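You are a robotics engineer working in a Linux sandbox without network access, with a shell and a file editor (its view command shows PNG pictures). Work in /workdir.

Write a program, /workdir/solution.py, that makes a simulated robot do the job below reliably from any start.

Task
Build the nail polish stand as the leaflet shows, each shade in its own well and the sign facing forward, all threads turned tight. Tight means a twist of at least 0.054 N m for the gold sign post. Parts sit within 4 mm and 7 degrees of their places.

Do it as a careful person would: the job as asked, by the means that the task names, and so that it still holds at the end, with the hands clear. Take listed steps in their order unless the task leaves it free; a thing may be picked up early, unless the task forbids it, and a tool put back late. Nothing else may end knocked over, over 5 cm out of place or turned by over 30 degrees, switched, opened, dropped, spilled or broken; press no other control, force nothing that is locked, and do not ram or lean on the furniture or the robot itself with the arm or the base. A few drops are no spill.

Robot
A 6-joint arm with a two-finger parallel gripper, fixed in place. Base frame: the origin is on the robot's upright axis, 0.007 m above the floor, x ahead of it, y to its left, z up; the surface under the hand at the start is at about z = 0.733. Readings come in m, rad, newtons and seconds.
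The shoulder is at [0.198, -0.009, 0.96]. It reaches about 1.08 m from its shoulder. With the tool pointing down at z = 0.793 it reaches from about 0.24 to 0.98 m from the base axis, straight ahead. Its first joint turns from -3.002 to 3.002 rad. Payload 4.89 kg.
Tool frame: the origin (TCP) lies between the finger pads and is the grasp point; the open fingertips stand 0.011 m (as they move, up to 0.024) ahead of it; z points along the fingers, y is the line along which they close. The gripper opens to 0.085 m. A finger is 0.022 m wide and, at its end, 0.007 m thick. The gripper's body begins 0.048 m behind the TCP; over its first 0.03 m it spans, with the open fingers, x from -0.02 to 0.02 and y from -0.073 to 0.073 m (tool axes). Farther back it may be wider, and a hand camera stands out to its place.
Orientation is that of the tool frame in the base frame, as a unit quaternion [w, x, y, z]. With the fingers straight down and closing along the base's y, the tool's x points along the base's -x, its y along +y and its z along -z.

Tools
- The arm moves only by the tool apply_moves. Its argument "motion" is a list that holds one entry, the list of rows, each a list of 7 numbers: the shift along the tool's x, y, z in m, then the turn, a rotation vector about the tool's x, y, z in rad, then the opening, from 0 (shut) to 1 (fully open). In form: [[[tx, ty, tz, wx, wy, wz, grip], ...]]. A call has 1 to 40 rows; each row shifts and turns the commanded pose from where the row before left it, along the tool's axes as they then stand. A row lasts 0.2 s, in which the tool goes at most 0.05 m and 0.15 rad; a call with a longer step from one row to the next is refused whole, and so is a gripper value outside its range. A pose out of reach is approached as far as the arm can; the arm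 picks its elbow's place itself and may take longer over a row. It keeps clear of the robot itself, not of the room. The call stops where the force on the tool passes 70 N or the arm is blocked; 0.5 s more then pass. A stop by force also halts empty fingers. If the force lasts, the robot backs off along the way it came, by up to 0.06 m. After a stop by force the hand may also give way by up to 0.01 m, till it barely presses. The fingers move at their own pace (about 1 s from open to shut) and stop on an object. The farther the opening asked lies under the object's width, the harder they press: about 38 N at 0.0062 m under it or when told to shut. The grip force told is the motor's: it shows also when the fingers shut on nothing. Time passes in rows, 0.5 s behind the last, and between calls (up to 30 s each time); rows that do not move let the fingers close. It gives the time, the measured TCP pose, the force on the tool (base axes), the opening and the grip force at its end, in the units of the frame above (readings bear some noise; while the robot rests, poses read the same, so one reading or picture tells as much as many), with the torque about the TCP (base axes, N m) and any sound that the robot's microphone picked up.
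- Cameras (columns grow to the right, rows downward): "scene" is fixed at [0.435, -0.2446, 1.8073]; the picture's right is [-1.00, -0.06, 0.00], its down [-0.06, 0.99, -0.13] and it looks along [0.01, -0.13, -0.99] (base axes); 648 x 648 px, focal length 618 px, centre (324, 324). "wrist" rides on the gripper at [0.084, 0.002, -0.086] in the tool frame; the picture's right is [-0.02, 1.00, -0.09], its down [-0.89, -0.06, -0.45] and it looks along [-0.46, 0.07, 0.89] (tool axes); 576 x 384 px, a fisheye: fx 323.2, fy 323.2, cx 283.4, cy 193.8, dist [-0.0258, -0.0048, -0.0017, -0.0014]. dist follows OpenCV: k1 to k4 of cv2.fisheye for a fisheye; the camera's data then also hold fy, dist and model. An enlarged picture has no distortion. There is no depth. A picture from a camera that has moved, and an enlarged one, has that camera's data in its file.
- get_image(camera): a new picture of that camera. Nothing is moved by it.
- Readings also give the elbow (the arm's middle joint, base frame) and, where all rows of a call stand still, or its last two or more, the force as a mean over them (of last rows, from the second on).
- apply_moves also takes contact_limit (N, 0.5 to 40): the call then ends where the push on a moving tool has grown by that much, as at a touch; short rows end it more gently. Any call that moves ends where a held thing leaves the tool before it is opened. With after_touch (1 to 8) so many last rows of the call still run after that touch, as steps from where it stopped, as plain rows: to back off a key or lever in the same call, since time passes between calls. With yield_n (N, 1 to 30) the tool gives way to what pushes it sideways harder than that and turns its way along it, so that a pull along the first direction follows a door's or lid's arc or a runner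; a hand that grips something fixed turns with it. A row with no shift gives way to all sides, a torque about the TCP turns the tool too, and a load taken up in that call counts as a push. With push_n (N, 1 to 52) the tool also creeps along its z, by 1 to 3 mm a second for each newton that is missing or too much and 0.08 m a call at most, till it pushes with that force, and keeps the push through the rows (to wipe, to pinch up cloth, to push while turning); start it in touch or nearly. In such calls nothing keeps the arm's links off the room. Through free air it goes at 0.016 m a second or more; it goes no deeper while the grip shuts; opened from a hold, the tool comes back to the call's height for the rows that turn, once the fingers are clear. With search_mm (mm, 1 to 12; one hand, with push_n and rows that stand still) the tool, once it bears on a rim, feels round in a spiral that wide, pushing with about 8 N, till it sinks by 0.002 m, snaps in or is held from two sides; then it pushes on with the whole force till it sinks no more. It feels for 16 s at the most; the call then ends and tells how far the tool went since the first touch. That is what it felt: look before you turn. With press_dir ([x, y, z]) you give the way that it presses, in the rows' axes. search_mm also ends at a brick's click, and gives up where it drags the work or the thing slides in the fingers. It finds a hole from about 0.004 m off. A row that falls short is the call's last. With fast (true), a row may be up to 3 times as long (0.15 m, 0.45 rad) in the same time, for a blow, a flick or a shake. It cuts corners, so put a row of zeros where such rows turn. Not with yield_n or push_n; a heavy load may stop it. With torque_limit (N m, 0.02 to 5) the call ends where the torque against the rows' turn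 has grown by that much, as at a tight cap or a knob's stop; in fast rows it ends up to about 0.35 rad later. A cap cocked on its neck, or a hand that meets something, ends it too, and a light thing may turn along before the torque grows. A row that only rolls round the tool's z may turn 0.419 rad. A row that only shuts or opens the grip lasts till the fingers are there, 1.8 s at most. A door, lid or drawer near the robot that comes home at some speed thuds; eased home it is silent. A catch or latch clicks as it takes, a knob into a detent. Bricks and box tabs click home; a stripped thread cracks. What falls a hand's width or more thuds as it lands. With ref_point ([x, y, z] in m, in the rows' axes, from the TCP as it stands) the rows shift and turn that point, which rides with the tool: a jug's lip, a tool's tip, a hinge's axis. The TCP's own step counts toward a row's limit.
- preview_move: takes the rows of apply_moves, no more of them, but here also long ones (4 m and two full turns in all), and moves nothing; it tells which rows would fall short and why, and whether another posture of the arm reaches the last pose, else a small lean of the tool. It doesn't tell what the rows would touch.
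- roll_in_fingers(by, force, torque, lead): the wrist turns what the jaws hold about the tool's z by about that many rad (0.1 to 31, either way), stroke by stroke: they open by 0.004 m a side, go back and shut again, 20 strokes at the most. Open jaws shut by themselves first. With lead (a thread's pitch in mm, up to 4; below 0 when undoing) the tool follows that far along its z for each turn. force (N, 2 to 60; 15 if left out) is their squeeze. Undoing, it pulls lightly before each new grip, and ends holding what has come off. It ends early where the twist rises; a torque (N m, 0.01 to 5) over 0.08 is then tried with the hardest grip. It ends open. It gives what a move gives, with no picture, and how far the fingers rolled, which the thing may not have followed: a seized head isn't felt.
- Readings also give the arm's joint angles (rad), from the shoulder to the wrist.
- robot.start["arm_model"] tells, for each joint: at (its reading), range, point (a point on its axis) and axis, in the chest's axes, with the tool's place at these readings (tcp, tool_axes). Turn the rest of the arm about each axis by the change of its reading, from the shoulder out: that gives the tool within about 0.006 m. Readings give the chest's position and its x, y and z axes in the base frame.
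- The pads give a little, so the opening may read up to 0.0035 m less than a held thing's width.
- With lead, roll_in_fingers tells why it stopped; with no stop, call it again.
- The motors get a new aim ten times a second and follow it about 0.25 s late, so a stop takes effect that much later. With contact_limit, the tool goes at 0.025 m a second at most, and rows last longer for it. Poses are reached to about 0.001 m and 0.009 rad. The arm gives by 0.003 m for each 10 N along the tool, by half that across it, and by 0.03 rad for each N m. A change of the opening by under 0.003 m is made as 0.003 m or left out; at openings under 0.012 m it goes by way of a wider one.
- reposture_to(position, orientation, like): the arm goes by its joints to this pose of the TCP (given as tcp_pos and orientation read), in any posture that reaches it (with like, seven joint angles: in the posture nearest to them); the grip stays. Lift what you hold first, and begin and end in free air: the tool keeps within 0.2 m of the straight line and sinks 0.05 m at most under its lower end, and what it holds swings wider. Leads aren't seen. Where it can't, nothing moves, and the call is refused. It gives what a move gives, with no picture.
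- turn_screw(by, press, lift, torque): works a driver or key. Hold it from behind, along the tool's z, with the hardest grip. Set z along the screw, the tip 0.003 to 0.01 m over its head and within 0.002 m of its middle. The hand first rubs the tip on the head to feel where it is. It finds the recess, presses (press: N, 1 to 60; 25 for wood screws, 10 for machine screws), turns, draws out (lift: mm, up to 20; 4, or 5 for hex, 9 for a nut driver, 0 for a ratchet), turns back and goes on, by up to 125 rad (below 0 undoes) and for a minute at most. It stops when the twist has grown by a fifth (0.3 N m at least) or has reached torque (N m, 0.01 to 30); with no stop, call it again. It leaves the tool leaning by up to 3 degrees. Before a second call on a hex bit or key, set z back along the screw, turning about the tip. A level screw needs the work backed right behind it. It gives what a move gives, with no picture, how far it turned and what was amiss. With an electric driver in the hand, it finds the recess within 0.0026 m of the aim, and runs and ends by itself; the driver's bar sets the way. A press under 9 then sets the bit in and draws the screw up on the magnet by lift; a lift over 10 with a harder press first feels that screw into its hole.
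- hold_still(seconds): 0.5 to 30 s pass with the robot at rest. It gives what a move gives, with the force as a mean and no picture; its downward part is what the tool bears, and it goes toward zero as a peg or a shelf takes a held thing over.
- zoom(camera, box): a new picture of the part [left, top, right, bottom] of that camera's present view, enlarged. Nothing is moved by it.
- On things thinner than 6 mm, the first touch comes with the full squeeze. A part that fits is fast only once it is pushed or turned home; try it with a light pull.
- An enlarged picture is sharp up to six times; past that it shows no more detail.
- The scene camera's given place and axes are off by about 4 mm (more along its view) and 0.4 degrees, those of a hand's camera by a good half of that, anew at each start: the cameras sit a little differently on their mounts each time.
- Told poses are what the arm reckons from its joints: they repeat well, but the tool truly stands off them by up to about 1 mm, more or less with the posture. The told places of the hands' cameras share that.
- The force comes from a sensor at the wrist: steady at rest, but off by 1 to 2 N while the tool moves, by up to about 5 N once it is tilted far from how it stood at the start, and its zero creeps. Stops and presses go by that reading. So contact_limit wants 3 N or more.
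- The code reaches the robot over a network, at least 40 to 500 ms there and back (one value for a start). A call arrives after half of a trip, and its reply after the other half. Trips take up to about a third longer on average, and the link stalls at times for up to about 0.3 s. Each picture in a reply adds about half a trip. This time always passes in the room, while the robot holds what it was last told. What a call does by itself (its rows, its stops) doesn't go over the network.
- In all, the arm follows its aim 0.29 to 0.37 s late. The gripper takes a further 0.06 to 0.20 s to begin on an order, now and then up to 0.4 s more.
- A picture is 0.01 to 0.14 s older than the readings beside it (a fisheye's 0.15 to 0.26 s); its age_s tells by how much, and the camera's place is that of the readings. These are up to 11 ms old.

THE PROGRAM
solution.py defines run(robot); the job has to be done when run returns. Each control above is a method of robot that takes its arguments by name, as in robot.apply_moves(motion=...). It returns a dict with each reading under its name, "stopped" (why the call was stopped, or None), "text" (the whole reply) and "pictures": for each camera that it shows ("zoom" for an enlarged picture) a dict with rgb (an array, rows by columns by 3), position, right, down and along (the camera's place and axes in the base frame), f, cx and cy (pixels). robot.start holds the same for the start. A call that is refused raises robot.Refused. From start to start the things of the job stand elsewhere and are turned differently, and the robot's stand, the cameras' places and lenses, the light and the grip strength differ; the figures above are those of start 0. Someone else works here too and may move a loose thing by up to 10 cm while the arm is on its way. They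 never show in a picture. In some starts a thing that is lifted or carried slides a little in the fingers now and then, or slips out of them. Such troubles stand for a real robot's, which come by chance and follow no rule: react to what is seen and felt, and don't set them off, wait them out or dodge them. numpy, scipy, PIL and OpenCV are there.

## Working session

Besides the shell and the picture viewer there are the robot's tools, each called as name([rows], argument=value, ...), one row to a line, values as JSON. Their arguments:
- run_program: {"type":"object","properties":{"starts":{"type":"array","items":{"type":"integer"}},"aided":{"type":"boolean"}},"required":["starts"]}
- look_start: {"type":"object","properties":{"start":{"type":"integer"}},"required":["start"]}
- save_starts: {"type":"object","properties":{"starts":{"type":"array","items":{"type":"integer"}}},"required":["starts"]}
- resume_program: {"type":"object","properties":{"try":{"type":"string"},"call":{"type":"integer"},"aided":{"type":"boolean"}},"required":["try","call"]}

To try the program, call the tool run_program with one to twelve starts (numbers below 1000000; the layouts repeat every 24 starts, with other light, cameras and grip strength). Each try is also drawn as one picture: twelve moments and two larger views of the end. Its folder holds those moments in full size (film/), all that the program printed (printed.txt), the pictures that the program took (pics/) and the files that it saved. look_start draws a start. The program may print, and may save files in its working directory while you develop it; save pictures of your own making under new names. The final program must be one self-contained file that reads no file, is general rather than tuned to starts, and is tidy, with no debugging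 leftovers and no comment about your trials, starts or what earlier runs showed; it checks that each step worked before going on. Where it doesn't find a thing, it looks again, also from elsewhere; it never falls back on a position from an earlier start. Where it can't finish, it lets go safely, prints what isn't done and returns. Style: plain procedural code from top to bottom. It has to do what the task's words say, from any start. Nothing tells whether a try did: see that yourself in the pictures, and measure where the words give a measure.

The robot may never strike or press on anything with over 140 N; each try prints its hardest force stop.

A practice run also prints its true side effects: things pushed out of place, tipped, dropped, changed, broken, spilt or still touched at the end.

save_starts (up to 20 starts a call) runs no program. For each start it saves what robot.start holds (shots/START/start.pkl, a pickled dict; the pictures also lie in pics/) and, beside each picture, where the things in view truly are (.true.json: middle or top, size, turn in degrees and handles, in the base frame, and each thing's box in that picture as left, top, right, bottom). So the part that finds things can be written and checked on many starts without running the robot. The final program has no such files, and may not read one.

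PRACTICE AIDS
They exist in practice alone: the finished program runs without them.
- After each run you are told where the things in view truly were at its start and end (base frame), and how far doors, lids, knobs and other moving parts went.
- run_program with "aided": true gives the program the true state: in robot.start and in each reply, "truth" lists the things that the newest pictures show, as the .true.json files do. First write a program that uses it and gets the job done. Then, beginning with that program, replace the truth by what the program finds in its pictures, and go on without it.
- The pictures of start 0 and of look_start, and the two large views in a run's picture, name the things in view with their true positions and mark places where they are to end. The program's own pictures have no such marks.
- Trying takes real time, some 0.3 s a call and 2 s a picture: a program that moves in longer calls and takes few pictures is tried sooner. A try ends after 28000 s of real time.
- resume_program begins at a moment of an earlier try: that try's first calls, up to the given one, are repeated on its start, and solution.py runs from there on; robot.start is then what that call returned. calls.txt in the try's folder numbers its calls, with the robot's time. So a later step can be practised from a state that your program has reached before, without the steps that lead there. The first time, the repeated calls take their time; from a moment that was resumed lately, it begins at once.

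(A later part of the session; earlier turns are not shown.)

```bash
cd /workdir && cat src/10_basics.py src/20_motion.py src/30_camera.py src/40_shapes.py
```

```text
"""Build the nail polish stand shown on the leaflet.

The hand camera is calibrated on the base plate, every part is found by fitting
its shape to pictures, and each one is then picked, measured in the fingers,
fitted by touch and checked. Poses are 4 x 4 matrices in the robot's base frame.
"""
from functools import lru_cache
from itertools import product

import cv2
import numpy as np
from numpy.linalg import inv as inverse
from scipy import ndimage
from scipy.linalg import eigvalsh
from scipy.optimize import linear_sum_assignment
from scipy.spatial.transform import Rotation

MM = 0.001
UP = np.array([0.0, 0.0, 1.0])
JAW = 0.085
SURFACE = 0.733
STRETCH = 0.99
TIGHT = 0.054

# What the program knows of the robot and of the bench; filled in by run().
ARM = {}
BENCH = {}


# ------------------------------------------------------------------ geometry

def turn(vector):
    return Rotation.from_rotvec(vector).as_matrix()


def turn_vector(matrix):
    return Rotation.from_matrix(matrix).as_rotvec()


def pose(position=(0, 0, 0), axes=np.eye(3)):
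    result = np.eye(4)
    result[:3, :3] = axes
    result[:3, 3] = position
    return result


def level_pose(position, yaw):
    return pose(position, turn(UP * yaw))


def carry(frame, points):
    """Points given in a frame, expressed in that frame's parent."""
    return np.asarray(points, float) @ frame[:3, :3].T + frame[:3, 3]


def shifted(frame, shift):
    return pose(frame[:3, 3] + shift, frame[:3, :3])


def unit(vectors):
    vectors = np.asarray(vectors, float)
    return vectors / (np.linalg.norm(vectors, axis=-1, keepdims=True) + 1e-12)


def length(vector):
    return float(np.linalg.norm(vector))


def heading(vector):
    return float(np.arctan2(vector[1], vector[0]))


def wrap(angle):
    return (angle + np.pi) % (2 * np.pi) - np.pi


def swing(start, end):
    """Rotation vector of the shortest turn from one direction to another."""
    axis = np.cross(start, end)
    return unit(axis) * np.arctan2(length(axis), np.dot(start, end))


def hand_axes(yaw, pitch=0.0):
    """Fingers down and the camera looking toward yaw; pitch lowers its gaze."""
    return turn(UP * yaw) @ np.diag([-1.0, 1.0, -1.0]) @ turn([0, pitch, 0])


# -------------------------------------------------------------------- motion

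def note(reply):
    """Keep the newest readings."""
    w, x, y, z = reply["orientation"]
    ARM["reply"] = reply
    ARM["tool"] = pose(reply["tcp_pos"], Rotation.from_quat([x, y, z, w]).as_matrix())
    ARM["width"] = reply["grip_width"]
    return reply


def wake(robot):
    """Take the arm's dimensions and first readings."""
    model = robot.start["arm_model"]
    point, across = np.array(model["point"]), np.array(model["axis"][1])
    ARM.update(
        robot=robot,
        root=np.array(robot.start["chest position"]) + point[0],
        upper=length(np.cross(point[3] - point[1], across)),
        fore=length(np.cross(point[4] - point[3], across)),
        offset=float((point[6] - point[0]) @ across),
        wrist=abs((point[6] - point[5]) @ model["axis"][5]),
        hand=abs((model["tcp"] - point[5]) @ model["axis"][6]),
        fisheye=robot.start["pictures"]["wrist"], lens=np.eye(4), mounts=[], held=None)
    note(robot.start)
    ARM.update(aim=ARM["tool"], trust=0, grip=min(1.0, ARM["width"] / JAW))
    learn_mount(ARM["fisheye"])


def posture(tool):
    """First and last joint angle, stretch of the arm and its joints' places for a tool pose."""
    along = tool[:3, 2]
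    wrist = tool[:3, 3] - ARM["hand"] * along
    radius = length((wrist - ARM["root"])[:2])
    waist = heading(wrist - ARM["root"]) - np.arcsin(min(1.0, ARM["offset"] / radius))
    across = np.array([-np.sin(waist), np.cos(waist), 0.0])
    back = unit(np.cross(across, along))
    knuckle = wrist + ARM["wrist"] * back
    chord = knuckle - ARM["offset"] * across - ARM["root"]
    share = 0.5 + (ARM["upper"] ** 2 - ARM["fore"] ** 2) / (2 * chord @ chord)
    bend = np.sqrt(max(0.0, ARM["upper"] ** 2 - share ** 2 * chord @ chord))
    elbow = ARM["root"] + share * chord + bend * np.cross(unit(chord), across)
    return dict(waist=waist, radius=radius, skew=abs(across @ along),
                roll=np.arctan2(tool[:3, 0] @ np.cross(along, back), tool[:3, 0] @ back),
                stretch=length(chord) / (ARM["upper"] + ARM["fore"]),
                places=np.array([wrist, knuckle, ARM["root"] + chord, elbow]))


def reachable(tool):
    """Whether the arm can take a pose with room to spare, clear of its own camera mast."""
    joints = posture(tool)
    mast = -1.89 if joints["radius"] > 0.47 else -1.83 if joints["places"][0, 2] < 1.35 else -1.45
    return (0.25 < joints["stretch"] < STRETCH and joints["radius"] > 0.27 and joints["waist"] > mast
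            and joints["skew"] < 0.9 and abs(joints["roll"]) < 2.98)


def drawn_in(tool):
    """A pose moved toward the robot as far as the arm's length demands."""
    inward = np.append(unit(ARM["root"][:2] - tool[:2, 3]), 0)
    for _ in range(100):
        if posture(tool)["stretch"] < STRETCH:
            break
        tool = shifted(tool, 2 * MM * inward)
    return tool


def send(path, rest=3, **options):
    """Run the tool along poses, one row each, then let it rest for some rows."""
    rows, last = [], ARM["aim"]
    for frame in path:
        step = inverse(last) @ frame
        rows.append([*step[:3, 3], *turn_vector(step[:3, :3]), ARM["grip"]])
        last = frame
    rows += [[0, 0, 0, 0, 0, 0, ARM["grip"]]] * rest
    for first in range(0, len(rows), 40):
        batch = np.array(rows[first:first + 40], float).tolist()
        reply = note(ARM["robot"].apply_moves(motion=[batch], **options))
        if reply["stopped"]:
            break
    # The joints move in small steps, so the commanded pose is a running mean of readings.
    miss = inverse(last) @ ARM["tool"]
    astray = length(miss[:3, 3]) > 2.5 * MM or length(turn_vector(miss[:3, :3])) > 0.025
    ARM["trust"] = 1 if reply["stopped"] or astray else min(ARM["trust"] + 1, 4)
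    ARM["aim"] = last @ pose(miss[:3, 3] / ARM["trust"],
                             turn(turn_vector(miss[:3, :3]) / ARM["trust"]))
    if ARM["held"]:
        ARM["held"]["pose"] = ARM["tool"] @ ARM["hold"]
        if not gripping():
            ARM["held"] = None
    return reply


def gripping():
    """Whether the jaws stand at the width of what they were to take."""
    return -3.5 * MM < ARM["width"] - ARM["span"] < 2.5 * MM


def eased(rows):
    """Fractions of a move that starts and ends gently."""
    count = int(np.ceil(rows))
    if count < 2:
        return np.array([1.0])
    pace = np.array([0.35, 0.7] + [1.0] * (count - 2) + [0.7, 0.35])
    return np.cumsum(pace) / pace.sum()


def line(start, end, step=0.02, angle=0.12):
    shift = end[:3, 3] - start[:3, 3]
    spin = turn_vector(start[:3, :3].T @ end[:3, :3])
    return [pose(start[:3, 3] + share * shift, start[:3, :3] @ turn(share * spin))
            for share in eased(max(length(shift) / step, length(spin) / angle))]


def sweep(start, end):
    """Poses between two far ones, turning the way that the last joint allows."""
    leans, yaws, windings, wrists = [], [], [], []
    for frame in (start, end):
        lean = swing(-UP, frame[:3, 2])
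        joints = posture(frame)
        leans.append(lean)
        yaws.append(heading(turn(-lean) @ -frame[:3, 0]))
        windings.append(joints["waist"] - joints["roll"])
        wrists.append((joints["places"][0] - ARM["root"])[:2])
    winding = windings[1] - windings[0]
    spin = winding + wrap(yaws[1] - yaws[0] - winding)
    nearest = min(length(wrists[0]), length(wrists[1]), 0.36)
    path = []
    for share in eased(max(length(end[:3, 3] - start[:3, 3]) / 0.03,
                           (abs(spin) + length(leans[1] - leans[0])) / 0.14)):
        axes = turn(leans[0] + share * (leans[1] - leans[0])) @ hand_axes(yaws[0] + share * spin)
        wrist = wrists[0] + share * (wrists[1] - wrists[0])
        wrist = ARM["root"][:2] + unit(wrist) * max(nearest, length(wrist))
        height = start[2, 3] + share * (end[2, 3] - start[2, 3])
        frame = pose([*(wrist + ARM["hand"] * axes[:2, 2]), height], axes)
        path += line(path[-1] if path else start, drawn_in(frame), 0.045, 0.145)
    return path


def glide(target, step=0.02, rest=3, **options):
    """Move straight to a nearby pose."""
    return send(line(ARM["aim"], target, step), rest, **options)


def set_jaws(width, rest=4):
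    ARM["grip"] = float(np.clip(width / JAW, 0, 1))
    return send([], rest)


# ------------------------------------------------------------------- cameras

def told_pose(picture):
    axes = np.column_stack([picture["right"], picture["down"], picture["along"]])
    return pose(picture["position"], Rotation.from_matrix(axes).as_matrix())


def learn_mount(picture):
    """Average the hand camera's told place on the tool over all pictures."""
    ARM["mounts"].append(inverse(ARM["tool"]) @ told_pose(picture))
    mean = np.median(ARM["mounts"], axis=0)
    ARM["mount"] = pose(mean[:3, 3], Rotation.from_matrix(mean[:3, :3]).as_matrix())


def make_view(picture):
    """A picture with what is needed to project into it."""
    return dict(pose=told_pose(picture), f=picture["f"], rgb=np.asarray(picture["rgb"], np.float32),
                centre=np.array([picture["cx"], picture["cy"]]) - 0.5)


def project(view, points):
    """Pixels of base frame points, and whether they lie in the picture."""
    local = (np.asarray(points, float) - view["pose"][:3, 3]) @ view["pose"][:3, :3]
    pixels = view["f"] * local[..., :2] / np.maximum(local[..., 2:], 1e-3) + view["centre"]
    size = np.array(view["rgb"].shape[1::-1])
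    return pixels, (local[..., 2] > 0.02) & np.all((pixels > 2) & (pixels < size - 3), axis=-1)


def rays_through(view, pixels):
    return np.column_stack([(pixels - view["centre"]) / view["f"], np.ones(len(pixels))]) @ view["pose"][:3, :3].T


def sample(image, pixels):
    """Image values at pixels of any array shape."""
    flat = np.clip(pixels, -9, 9999).reshape(-1, 2).astype(np.float32)
    padded = np.zeros((len(flat) // 1024 * 1024 + 1024, 2), np.float32)
    padded[:len(flat)] = flat
    values = cv2.remap(image, padded.reshape(-1, 1024, 2), None, cv2.INTER_LINEAR,
                       borderMode=cv2.BORDER_REPLICATE)
    return values.reshape(len(padded), -1)[:len(flat)].reshape(pixels.shape[:-1] + image.shape[2:])


def camera_on(tool):
    return tool @ ARM["mount"] @ ARM["lens"]


def shoot_window(middle, half):
    """Enlarged hand picture of a square window, given as tangents off the camera's axis."""
    lens = ARM["fisheye"]
    centre = np.array([lens["cx"], lens["cy"]])
    size = np.array(lens["rgb"].shape[1::-1])
    half = max(half, size[0] / lens["f"] / 12)
    ticks = np.linspace(-half, half, 9)
    grid = np.stack(np.meshgrid(ticks, ticks), axis=-1) + middle
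    angle = np.arctan(np.linalg.norm(grid, axis=-1, keepdims=True))
    bent = angle * (1 + sum(k * angle ** (2 * i + 2) for i, k in enumerate(lens["dist"])))
    pixels = centre + lens["f"] * bent * unit(grid)
    low = np.clip([pixels[:, 0, 0].max(), pixels[0, :, 1].max()], 0, size - 30)
    high = np.clip([pixels[:, -1, 0].min(), pixels[-1, :, 1].min()], low + 30, size)
    box = [int(round(value)) for value in (*low, *high)]
    picture = ARM["robot"].zoom(camera="wrist", box=box)["pictures"]["zoom"]
    learn_mount(picture)
    told = told_pose(picture)
    tool = told @ inverse(ARM["mount"])
    return dict(make_view(picture), told=told, pose=told @ ARM["lens"], tool=tool,
                hand=placed(gripper_solids(ARM["width"]), tool))


def shoot(points, margin=0.01):
    """Enlarged hand picture that holds these points."""
    local = carry(inverse(camera_on(ARM["tool"])), np.reshape(points, (-1, 3)))
    depth = np.maximum(local[:, 2:], 0.03)
    low = np.clip(((local[:, :2] - margin) / depth).min(axis=0), -1.2, 1.2)
    high = np.clip(((local[:, :2] + margin) / depth).max(axis=0), -1.2, 1.2)
    return shoot_window((low + high) / 2, (high - low).max() / 2)


def viewpoint(target, yaw, pitch, distance):
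    """Tool pose that puts a point this far from the camera, a little above its axis."""
    camera = camera_on(pose(axes=hand_axes(yaw, pitch)))
    return pose(target - carry(camera, unit([0, -0.2, 1]) * distance), hand_axes(yaw, pitch))


# -------------------------------------------------------------------- shapes
# The kit's proportions in mm; its true size is measured on the base plate. All
# frames have x to the right, y to the rear and z up, as the part is built in.

KIT = dict(
    mat_x=390.3, mat_y=165.0, mat_shift=-29.7, mat_h=12.7, leaf_x=200.0, leaf_y=170.0, leaf_shift=-97.0,
    plate_x=120.0, plate_y=84.6, plate_h=15.8, slot_x=98.1, slot_y=-10.4, slot_w=3.5, slot_l=50.7, slot_h=11.6,
    stud_x=60.0, stud_y=73.1, stud_r=2.45, stud_h=11.1,
    post_r=6.95, post_h=156.2, pin_r=3.9, pin_h=177.0,
    side_w=2.85, tongue_l=49.9, tongue_h=12.1, step_l=46.0, step_h=32.0, first_h=23.7,
    tab_l=7.85, tab_h=16.0,
    rail_x=112.0, rail_y=19.9, rail_h=17.6, well_pitch=44.0, well_r=13.45, well_h=12.0, eye_w=3.75, eye_l=8.8,
    body_r=12.5, body_h=31.4, neck_h=39.7, cap_r=7.25, top_r=6.95, top_h=73.0,
    sign_x=94.8, sign_h=54.8, sign_back=-7.3, sign_front=-12.0, socket_r=7.8, socket_h=25.6,
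    bore_r=4.4)
ROUND = ("post", "bottle")


def slab_edges(outline, low, high, axes=(0, 1, 2), hole=False):
    """Edge samples (point, tangent, both face normals) of an extruded outline.

    The outline runs anticlockwise; of a hole only the upper rim is kept."""
    outline, rows = np.array(outline, float), []
    for before, start, end in zip(np.roll(outline, 1, 0), outline, np.roll(outline, -1, 0)):
        came, goes = unit(start - before), unit(end - start)
        wall = np.array([goes[1], -goes[0], 0]) * (-1 if hole else 1)
        count = max(1, round(length(end - start) / 3.5))
        for share in (np.arange(count) + 0.5) / count:
            for height, face in [(high, UP)] if hole else [(high, UP), (low, -UP)]:
                rows.append([[*(start + share * (end - start)), height], [*goes, 0], wall, face])
        if not hole and came[0] * goes[1] - came[1] * goes[0] > 0:
            count = max(2, round((high - low) / 3.5))
            for share in (np.arange(count) + 0.75) / (count + 0.5):
                rows.append([[*start, low + share * (high - low)], UP, wall, [came[1], -came[0], 0]])
    return np.array(rows, float)[:, :, np.argsort(axes)]


def lathe_edges(profile, middle=(0, 0)):
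    """Edge samples of a turned shape whose (radius, height) profile runs upward."""
    profile, rows = np.array(profile, float), []
    slopes = unit(np.diff(profile, axis=0))
    normals = slopes[:, ::-1] * [1, -1]

    def spun(pair, angle):
        return [pair[0] * np.cos(angle), pair[0] * np.sin(angle), pair[1]]

    for start, end, slope, normal in zip(profile, profile[1:], slopes, normals):
        count = round(abs(end[1] - start[1]) / 3.5) if normal[0] > 0 else 0
        for share in (np.arange(count) + 0.5) / max(count, 1):
            for angle in np.arange(32) * np.pi / 16:
                rows.append([spun(start + share * (end - start), angle), spun(slope, angle),
                             spun(normal, angle - np.pi / 32), spun(normal, angle + np.pi / 32)])
    for ring, below, above in zip(profile[1:], normals, normals[1:]):
        for angle in np.linspace(0, 2 * np.pi, max(10, round(2.2 * ring[0])), endpoint=False):
            rows.append([spun(ring, angle), spun([1, 0], angle + np.pi / 2),
                         spun(below, angle), spun(above, angle)])
    rows = np.array(rows)
    rows[:, 0, :2] += middle
    return rows


def oblong(half_x, half_y, x=0.0, y=0.0):
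    return np.array([[-1, -1], [1, -1], [1, 1], [-1, 1]]) * [half_x, half_y] + [x, y]


def block(half_x, half_y, low, high, x=0.0, y=0.0):
    """A solid box as middle, half sizes and a flag that it is not round."""
    return [x, y, (low + high) / 2, half_x, half_y, (high - low) / 2, 0]


def drum(radius, low, high, x=0.0, y=0.0):
    return [x, y, (low + high) / 2, radius, radius, (high - low) / 2, 1]


def mat_shape(k):
    """The mat in the frame of the plate on it, with its holders and the table under it."""
    top, table = -k["plate_h"], -k["plate_h"] - k["mat_h"]
    solids = [block(k["mat_x"], k["mat_y"], table, top, 0, k["mat_shift"]), block(900, 600, table - 60, table)]
    solids += [block(46, 3.1, top, top + 8, 224.5, y + edge) for y in (49.5, 104.5) for edge in (-6.9, 6.9)]
    solids += [drum(2.5, top, top + 12, x, y) for x, y in ((-311, 100.5), (-191, 100.5), (349.5, 104.5), (349.5, 49.5))]
    return [slab_edges(oblong(k["mat_x"], k["mat_y"], 0, k["mat_shift"]), table, top)], solids


def leaflet_shape(k):
    """The propped up leaflet: x along its foot and y up its page, from under its view from above."""
    return ([slab_edges(oblong(k["leaf_x"], k["leaf_y"], k["leaf_shift"], k["leaf_y"]), -2, 0)],
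            [block(k["leaf_x"], k["leaf_y"], -80, 0, k["leaf_shift"], k["leaf_y"])])


def plate_shape(k):
    edges = [slab_edges(oblong(k["plate_x"], k["plate_y"]), -k["plate_h"], 0)]
    solids = [block(k["plate_x"], k["plate_y"], -k["plate_h"], 0)]
    radius, height = k["stud_r"], k["stud_h"]
    for end in (-1, 1):
        slot = oblong(k["slot_w"], k["slot_l"], end * k["slot_x"], k["slot_y"])
        stud = (end * k["stud_x"], k["stud_y"])
        edges += [slab_edges(slot, 0, 0, hole=True),
                  lathe_edges([(radius, 0), (radius, height - 0.6), (radius - 0.6, height),
                               (0, height)], stud)]
        solids.append(drum(radius, 0, height, *stud))
    return edges, solids


def post_shape(k):
    profile = [(0, 0), (k["post_r"], 0), (k["post_r"], k["post_h"]), (k["pin_r"], k["post_h"])]
    pin = [(k["pin_r"], k["post_h"]), (k["pin_r"], k["pin_h"] - 3), (k["pin_r"] - 1.5, k["pin_h"]),
           (0, k["pin_h"])]
    return ([lathe_edges(profile), lathe_edges(pin)],
            [drum(k["post_r"], 0, k["post_h"]), drum(k["pin_r"], k["post_h"], k["pin_h"] - 1)])


def side_shape(k):
    half, foot = k["step_l"] / 2, k["tongue_h"]
    outline = [(-3 * half, foot), (-k["tongue_l"], foot), (-k["tongue_l"], 0), (k["tongue_l"], 0),
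               (k["tongue_l"], foot), (3 * half, foot)]
    solids = [block(k["side_w"], k["tongue_l"], 0, foot + 2)]
    for row in (2, 1, 0):
        y, z = (row - 1) * k["step_l"], k["first_h"] + row * k["step_h"]
        outline += [(y + half, z), (y + k["tab_l"], z), (y + k["tab_l"], z + k["tab_h"]),
                    (y - k["tab_l"], z + k["tab_h"]), (y - k["tab_l"], z), (y - half, z)]
        solids += [block(k["side_w"], half, foot, z, 0, y),
                   block(k["side_w"], k["tab_l"], z - 2, z + k["tab_h"], 0, y)]
    return [slab_edges(outline, -k["side_w"], k["side_w"], axes=(1, 2, 0))], solids


def rail_shape(k):
    top, radius = k["rail_h"], k["well_r"]
    edges = [slab_edges(oblong(k["rail_x"], k["rail_y"]), 0, top)]
    edges += [slab_edges(oblong(k["eye_w"], k["eye_l"], end * k["slot_x"]), 0, top, hole=True)
              for end in (-1, 1)]
    edges += [lathe_edges([(radius + 1, top), (radius, top), (radius, top - 1)],
                          ((column - 1.5) * k["well_pitch"], 0)) for column in range(4)]
    return edges, [block(k["rail_x"], k["rail_y"], 0, top)]


def bottle_shape(k):
    body, shoulder, neck = k["body_r"], k["body_h"], k["neck_h"]
    profile = [(0, 0), (body - 1.5, 0), (body, 1.8), (body, shoulder),
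               (body - 1.6, 0.45 * shoulder + 0.55 * neck), (k["cap_r"], neck)]
    cap = [(k["cap_r"], neck), (k["top_r"], k["top_h"] - 1.3), (k["top_r"] - 1.2, k["top_h"]),
           (0, k["top_h"])]
    return ([lathe_edges(profile), lathe_edges(cap)],
            [drum(body, 1, shoulder + 1), drum(k["top_r"] + 0.3, shoulder, k["top_h"] - 0.6)])


def sign_shape(k):
    depth, y = (k["sign_back"] - k["sign_front"]) / 2, (k["sign_back"] + k["sign_front"]) / 2
    edges = [slab_edges(oblong(k["sign_x"], depth, 0, y), 0, k["sign_h"])]
    solids = [block(k["sign_x"], depth, 0, k["sign_h"], 0, y)]
    for x in (-k["stud_x"], k["stud_x"]):
        edges.append(lathe_edges([(0, 0), (k["socket_r"], 0), (k["socket_r"], k["socket_h"]),
                                  (k["bore_r"], k["socket_h"]), (k["bore_r"], 0)], (x, 0)))
        solids.append(drum(k["socket_r"], 0, k["socket_h"], x))
    return edges, solids


def in_metres(solids, scale=1.0):
    return np.array(solids, float) * ([scale * MM] * 6 + [1])


def build_shapes(scale):
    """Edge samples and solids of every kind of part, at the kit's true size."""
    makers = dict(mat=mat_shape, leaflet=leaflet_shape, plate=plate_shape, post=post_shape,
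                  side=side_shape, rail=rail_shape, bottle=bottle_shape, sign=sign_shape)
    BENCH.update(scale=scale, edges={}, solids={})
    for kind, maker in makers.items():
        edges, solids = maker(KIT)
        BENCH["edges"][kind] = np.concatenate(edges) * np.array([scale * MM, 1, 1, 1])[:, None]
        BENCH["solids"][kind] = in_metres(solids, scale)


def size(name):
    return KIT[name] * BENCH["scale"] * MM


def fingertip(width):
    """How far the fingertips stand ahead of the TCP at this opening."""
    return np.sqrt(0.0575 ** 2 - (width / 2 - 0.0057) ** 2) - 0.033


def gripper_solids(width):
    """The gripper as boxes in the tool frame; the pads come first."""
    gap, tip = width / 2 / MM, fingertip(width) / MM
    elbow = 62 + 0.26 * gap
    solids = [block(11, 3.4, tip - 38, tip, 0, hand * (gap + 3.4)) for hand in (-1, 1)]
    for hand in (-1, 1):
        solids += [block(7.5, 3.2, tip - 38, tip - 6, 0, hand * (gap + 9.8)),
                   block(14, 7, tip - 50, tip - 37, 0, hand * (gap + 8)),
                   block(14, 15, tip - 58, tip - 43, 0, hand * (gap + 17))]
        for share in (0.3, 0.65, 1.0):
            inner, outer = gap + 3 + share * (4 - gap), gap + 32 + share * (elbow - gap - 32)
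            low = tip - 58 - 38 * share
            solids.append(block(19.5, (outer - inner) / 2, low - 8 * share, low + 14, 0,
                                hand * (outer + inner) / 2))
    solids += [block(14, 22, -90, -49), block(20, 43, -106, -72), drum(39, -240, -104)]
    return in_metres(solids)


@lru_cache(maxsize=None)
def hand_points(millimetres):
    """Points along the edges of the gripper and its camera at an opening, in the tool frame."""
    x, y, z = ARM["mount"][:3, 3] / MM
    extras = in_metres([block(12, 19, -124, -85, -43), block(20, 22, z - 36, z + 6, x, y),
                        block(18, 8, -130, -106, 55)])
    points = []
    for solid in np.concatenate([gripper_solids(millimetres * MM), extras]):
        spacing = 4 * MM + 0.07 * abs(solid[2])
        ticks = [np.linspace(-1, 1, 2 + int(2 * half / spacing)) for half in solid[3:6]]
        lattice = np.stack(np.meshgrid(*ticks), axis=-1).reshape(-1, 3)
        lattice = lattice[(np.abs(lattice) == 1).sum(axis=1) > 1]
        if solid[6]:
            lattice[:, :2] = unit(lattice[:, :2])
        points.append(solid[:3] + lattice * solid[3:6])
    return np.concatenate(points)


def placed(solids, frame):
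    """Solids as frames, half sizes and round flags in the frame's parent."""
    frames = np.repeat(frame[None], len(solids), axis=0)
    frames[:, :3, 3] = carry(frame, solids[:, :3])
    return frames, solids[:, 3:6], solids[:, 6] > 0


def parts_of(*kinds):
    return [part for part in BENCH["parts"] if part["kind"] in kinds]


def parts_being(*states):
    """The things on the bench that are "fixed", "loose" or "built" into the stand."""
    return [part for part in BENCH["parts"] if part["state"] in states]


def body_of(part):
    return placed(BENCH["solids"][part["kind"]], part["pose"])


def outline_of(part):
    """Points all over a part's edges."""
    edges = BENCH["edges"][part["kind"]]
    return carry(part["pose"], edges[::len(edges) // 400 * 2 + 1, 0])


def middle_of(part):
    points = BENCH["edges"][part["kind"]][:, 0]
    return carry(part["pose"], (points.min(axis=0) + points.max(axis=0)) / 2)


def joined(tables):
    return tuple(np.concatenate(column) for column in zip(*tables))


def bodies(parts, but=None):
    """The solids of all these parts but one."""
    return joined([body_of(part) for part in parts if part is not but]) or None


def within(body, points):
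    """Points in the frame of each solid: an array of solids by points by 3."""
    return (points[None] - body[0][:, None, :3, 3]) @ body[0][:, :3, :3]


def distances(body, points):
    """Signed distance of each point to the nearest solid."""
    local = within(body, points)
    over = np.abs(local) - body[1][:, None]
    over[body[2], :, 0] = np.linalg.norm(local[body[2], :, :2], axis=-1) - body[1][body[2], :1]
    over[body[2], :, 1] = -1.0
    return (np.linalg.norm(np.maximum(over, 0), axis=-1) + np.minimum(over.max(axis=-1), 0)).min(axis=0)


def hidden(body, points, eye, swell):
    """Whether solids, grown by swell, lie between each point and the eye."""
    half = (body[1] + swell)[:, None]
    start = within(body, points)
    ray = within(body, eye[None]) - start + 1e-9
    one, other = (-half - start) / ray, (half - start) / ray
    enter, leave = np.minimum(one, other).max(axis=-1), np.maximum(one, other).min(axis=-1)
    square = (ray[..., :2] ** 2).sum(axis=-1)
    nearest = -(start[..., :2] * ray[..., :2]).sum(axis=-1) / square
    chord = nearest ** 2 - ((start[..., :2] ** 2).sum(axis=-1) - half[..., 0] ** 2) / square
    chord = np.where(body[2][:, None], np.sqrt(np.maximum(chord, 0)), np.inf)
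    enter, leave = np.maximum(enter, nearest - chord), np.minimum(leave, nearest + chord)
    return (np.maximum(enter, 0) < np.minimum(leave, 0.9)).any(axis=0)
```

```bash
cd /workdir && cat src/80_handle.py src/90_build.py
```

```text
# --------------------------------------------------------------- handling parts

def strayed(part, frame):
    """The farthest that any point of a part lies from where this pose would put it."""
    points = BENCH["edges"][part["kind"]][:, 0] * (UP if part["kind"] in ROUND else 1)
    return np.linalg.norm(carry(part["pose"], points) - carry(frame, points), axis=1).max()


def confirm(part, views, freedom, slack):
    """Refit a part if the views show it about where it should be; returns whether they do."""
    seen = dict(part)
    seen["match"] = fit(seen, views, freedom, (0.006, 0.003, 0.002), bodies(BENCH["parts"], part),
                        pose(middle_of(part)))
    log("  glance", part["name"], views[0]["n"], round(seen["match"], 2), six(inverse(part["pose"]) @ seen["pose"]))  # dev
    there = seen["match"] > 0.5 and strayed(seen, part["pose"]) < slack
    if there:
        part.update(seen)
    return there


def still_there(part):
    return confirm(part, [shoot(outline_of(part), 0.012)], [0.01, 0.01, 0, 0, 0, 0.05], 4 * MM)


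def measure_hold():
    """Fit the held part's pose in the fingers; returns whether it is still held."""
    part = ARM["held"]
    if not part:
        return False
    view, others = shoot(outline_of(part), 0.012), bodies(BENCH["parts"], part)
    part["match"] = 0.0
    for slide, tip in [(slide, tip) for slide in (0, 0.006, 0.012) for tip in (0, -0.15, 0.15, -0.3, 0.3)]:
        seen = dict(part, pose=view["tool"] @ pose([0, 0, slide], turn([0, tip, 0])) @ ARM["hold"])
        seen["match"] = fit(seen, [view], [0.002, 0.001, 0.003, 0.01, 0.05, 0.01], (0.006, 0.003, 0.0015),
                            others, view["tool"])
        if seen["match"] > part["match"] + 0.05:
            part.update(seen)
        if part["match"] > 0.78:
            break
    log("  hold", view["n"], round(part["match"], 2), six(inverse(view["tool"]) @ part["pose"] @ inverse(ARM["hold"])), ARM["width"])  # dev
    ARM["hold"] = inverse(view["tool"]) @ part["pose"]
    return True


def reach_for(part, plan):
    """Bring the open fingers round a part, looking on the way; returns whether it is between them."""
    ARM["grip"] = plan["open"] / JAW
    if not (fly(above(part["pose"] @ inverse(plan["take"]), plan["open"])) and still_there(part)):
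        return False
    tool = part["pose"] @ inverse(plan["take"])
    reply = send(line(ARM["aim"], above(tool)) + line(above(tool), tool), contact_limit=5)
    if reply["stopped"]: log("  touched", six(inverse(tool) @ ARM["tool"]), reply["wrist_force"])  # dev
    blocked = reply["stopped"] and ARM["tool"][2, 3] > tool[2, 3] + 3 * MM
    return not blocked and still_there(part)


def pick(part, plan):
    """Take a part by the planned grasp; returns whether it is in the hand."""
    if not reach_for(part, plan):
        return False
    ARM.update(span=plan["width"], origin=part["pose"])
    set_jaws(0)
    log("  shut", ARM["width"], plan["width"], ARM["reply"]["wrist_force"])  # dev
    if gripping():
        ARM.update(held=part, hold=inverse(ARM["tool"]) @ part["pose"] @ inverse(plan["take"]) @ plan["hold"])
        lifted = shifted(ARM["aim"], UP * 0.015)
        send(line(ARM["aim"], lifted, 0.005) + line(lifted, shifted(lifted, UP * 0.015), 0.01))
    return measure_hold()


def let_go():
    """Open the jaws a little and rise clear."""
    ARM["held"] = None
    set_jaws(max(ARM["span"] + 0.007, ARM["width"] + 0.006 * (ARM["grip"] == 0)))
    lifted = shifted(ARM["aim"], UP * 0.03)
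    send(line(ARM["aim"], lifted, 0.008) + line(lifted, above(lifted)))


def line_up(part, frame, feet):
    """Bring the held part to a pose, correcting until its feet (points of it) stand true."""
    glide(frame @ inverse(ARM["hold"]), 0.008)
    for attempt in range(4):
        misses = (carry(frame, feet) - carry(part["pose"], feet)) * [1, 1, 0]
        log("    miss", (misses[:, :2] @ frame[:2, :2] / MM).round(2).ravel())  # dev
        if not ARM["held"] or np.linalg.norm(misses, axis=1).max() < (0.55 + 0.1 * attempt) * MM:
            break
        spin = turn_vector(frame[:3, :3] @ part["pose"][:3, :3].T) * UP * (len(feet) > 1)
        send([pose(ARM["aim"][:3, 3] + 0.6 * misses.mean(axis=0), turn(0.6 * spin) @ ARM["aim"][:3, :3])])


def press_down(part, seat):
    """Lower the held part straight down until it bears."""
    glide(shifted(ARM["aim"], UP * (seat[2, 3] - 2.5 * MM - part["pose"][2, 3])), 0.002, 2, contact_limit=5)
    log("    pressed", six(inverse(seat) @ part["pose"]), ARM["reply"]["wrist_force"], bool(ARM["reply"]["stopped"]))  # dev


def set_down(part, place):
    """Put the held part on the bench; returns whether it got there."""
    if not (fly(shifted(place, UP * 0.03) @ inverse(ARM["hold"])) and measure_hold()):
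        return False
    glide(shifted(place, UP * 0.008) @ inverse(ARM["hold"]), 0.008)
    if ARM["held"]:
        press_down(part, place)
    if not ARM["held"]:
        return False
    part["pose"] = place
    return True


def put_back():
    """Set the held part down where it came from, or else upright in a free place."""
    part = ARM["held"]
    for place in [ARM["origin"]] + free_places(part, np.eye(3), np.arange(6) * np.pi / 3):
        if ARM["held"] and awkwardness(part, place, ARM["hold"], ARM["span"] + 0.007) < np.inf:
            if set_down(part, place):
                break


def twist(angle, torque):
    """Grip the post anew and turn it slowly; returns whether it resisted with this torque."""
    set_jaws(ARM["span"] + 0.008)
    if posture(ARM["tool"])["roll"] > 2.4:
        glide(ARM["aim"] @ level_pose([0, 0, 0], -1.5))
    set_jaws(0)
    if not gripping():
        return False
    before, t0 = ARM["tool"], ARM["reply"]["ft_torque"]  # dev
    reply = send([ARM["aim"] @ level_pose([0, 0, 0], roll) for roll in np.arange(0.015, angle, 0.015)], 0,
                 torque_limit=torque)
    log("    twist", torque, turn_vector(before[:3, :3].T @ ARM["tool"][:3, :3])[2], bool(reply["stopped"]), t0, reply["ft_torque"])  # dev
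    return "torque" in (reply["stopped"] or "")


def screw_tight():
    """Run the post between the fingers down its stud and twist it home; returns whether it is tight."""
    ARM["held"] = None
    for _ in range(3):
        reply = note(ARM["robot"].roll_in_fingers(by=25, force=4, torque=0.025, lead=0.8))
        ARM.update(aim=ARM["tool"], trust=1, grip=ARM["width"] / JAW)
        if reply["stopped"]:
            break
    # The plate lies loose and turns along under a hard twist, so the last turns are short.
    return any(twist(0.4, 1.4 * TIGHT) and (twist(0.15, 1.85 * TIGHT) or twist(0.09, 1.4 * TIGHT))
               for _ in range(6))


# ------------------------------------------------------------------- building

def list_steps(order):
    """The leaflet's steps: which part goes where on the plate, its feet, and how deep they go in."""
    steps, centre, ends = [], np.zeros((1, 3)), np.array([[-1], [1]])
    hands, rows = ((-1, "left"), (1, "right")), ("front", "middle", "back")
    treads = size("first_h") - size("slot_h") + size("step_h") * np.arange(3)

    def add(label, name, place, feet, depth):
        steps.append(dict(label=label, name=name, place=pose(place), feet=feet, depth=depth))

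    for end, hand in hands:
        add(f"{hand} post", "post", [end * size("stud_x"), size("stud_y"), 0], centre, size("stud_h"))
    for end, hand in hands:
        add(f"{hand} side", "side", [end * size("slot_x"), size("slot_y"), -size("slot_h")],
            ends * [0, size("tongue_l"), 0], size("slot_h"))
    for row in range(3):
        add(f"{rows[row]} rail", "rail", [0, well_place(row, 0)[1], treads[row]],
            ends * [size("slot_x"), 0, 0], size("tab_h"))
    for row in (2, 1, 0):
        for column in range(4):
            name = order[4 * row + column] + " bottle"
            add(name, name, [*well_place(row, column), treads[row] + size("rail_h") - size("well_h")],
                centre, size("well_h"))
    add("sign", "sign", [0, size("stud_y"), size("post_h")], ends * [size("stud_x"), 0, 0],
        size("pin_h") - size("post_h"))
    return steps


def seat_of(step, rise=0.0):
    return shifted(BENCH["plate"]["pose"] @ step["place"], UP * rise)


def sight_seat(step):
    """Refit the stand in a picture of a step's place; returns whether it is there."""
    return fit_stand([shoot(carry(seat_of(step, step["depth"]), step["feet"]), 0.06)])


def insert(part, step):
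    """Carry the held part to its place on the stand and seat it; returns whether it went in."""
    depth = step["depth"]
    if not (fly(seat_of(step, depth + 0.045) @ inverse(ARM["hold"])) and measure_hold()):
        return False
    if not sight_seat(step):
        find_stand()
        if not (ARM["held"] and fly(seat_of(step, depth + 0.045) @ inverse(ARM["hold"])) and measure_hold()):
            return False
    glide(seat_of(step, depth + 0.012) @ inverse(ARM["hold"]))
    for attempt in range(10):
        if not measure_hold():
            return False
        sight_seat(step)
        aside = 0.7 * MM * np.sqrt(max(0, attempt - 1)) * turn(UP * 2.4 * attempt)[0]
        line_up(part, shifted(seat_of(step, depth + 2.5 * MM), aside), step["feet"])
        if ARM["held"]:
            press_down(part, seat_of(step))
        if not measure_hold():
            return False
        gaps = carry(part["pose"], step["feet"])[:, 2] - seat_of(step)[2, 3]
        log("    gaps", (gaps / MM).round(1))  # dev
        if gaps.max() < (0.65 * depth if part["kind"] == "post" else 4 * MM):
            dev_seated(part, step)  # dev
            return True
        glide(shifted(ARM["aim"], UP * (depth + 4 * MM - gaps.min())), 0.004)
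    return False


def fasten(post, seat):
    """Screw a post that is set on its stud tight, taking it anew if it is not held along its axis."""
    if ARM["hold"][2, 2] > -np.cos(0.02) or length(carry(inverse(post["pose"]), ARM["tool"][:3, 3])[:2]) > 1.5 * MM:
        log("  REGRASP", six(ARM["hold"]))  # dev
        post["pose"] = shifted(seat, UP * (post["pose"][2, 3] - seat[2, 3]))
        let_go()
        plan = plan_move(post, [post["pose"]], 0.05, 0)
        if plan["total"] == np.inf or not reach_for(post, plan):
            return False
    return screw_tight()


def seated(part, step):
    """Whether pictures show a part in its place; if so, it counts as built."""
    part["pose"] = seat_of(step)
    for closer in (False, True):
        views = close_views(part) if closer else [shoot(outline_of(part), 0.04)]
        fit_stand(views)
        part["pose"] = seat_of(step)
        if confirm(part, views, [0.002] * 3 + [0.02] * 3, 2.8 * MM):
            part.update(state="built", pose=seat_of(step))
            return True
    return False


def build_in(step):
    """Do one step of the leaflet, starting over where a part was moved or has slipped."""
    for attempt in range(10):
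        parts = [part for part in parts_being("loose") if part["name"] == step["name"]]
        in_the_way = [part for part in parts
                      if beyond("plate", carry(inverse(BENCH["plate"]["pose"]), outline_of(part))).min() < 0]
        plan = min((next_move(part, seat_of(step), attempt) for part in in_the_way or parts),
                   key=lambda each: each["total"])
        if plan["total"] == np.inf:
            raise RuntimeError(f"the {step['name']} lies where the hand cannot take it")
        part, final = plan["part"], plan["final"]
        log("STEP", step["label"], attempt, loc(part), final, "cost %.2f total %.2f spare %.3f" % (plan["cost"], plan["total"], plan["open"] - plan["width"]), "" if final else loc(dict(pose=plan["seat"])))  # dev
        if final:
            step["place"] = inverse(BENCH["plate"]["pose"]) @ plan["seat"]
        done = pick(part, plan) and (insert(part, step) if final else set_down(part, plan["seat"]))
        if done and final and part["kind"] == "post":
            done = fasten(part, seat_of(step))
        if ARM["held"] and not done:
            put_back()
        let_go()
        if done and final and seated(part, step):
            return
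        if final or not done or not still_there(part):
            find_again(part)
    raise RuntimeError(f"the {step['name']} would not go into its place")


def withdraw():
    """Put back whatever is still held and lift the hand clear."""
    if ARM["held"]:
        put_back()
        let_go()
    glide(drawn_in(shifted(ARM["aim"], UP * max(0.0, SURFACE + 0.38 - ARM["aim"][2, 3]))))


def run(robot):
    robot = Proxy(robot)  # dev
    wake(robot)
    BENCH.update(colours={})
    steps = [dict(label="the whole stand")]
    try:
        views = find_plate()
        order = read_leaflet()
        take_stock(views + overviews(stations_all_over(0.0)), TABLE)
        BENCH["order"] = order; save("stock")  # dev
        steps = list_steps(order)
        steps = dev_steps(steps)  # dev
        while steps:
            build_in(steps[0])
            steps.pop(0)
            save("step")  # dev
    except (RuntimeError, ValueError, robot.Refused) as trouble:
        log(traceback.format_exc())  # dev
        print(f"Stopped: {trouble}. Not done: " + ", ".join(step["label"] for step in steps))
    withdraw()
    if not steps:
        print("The stand is built.")
```

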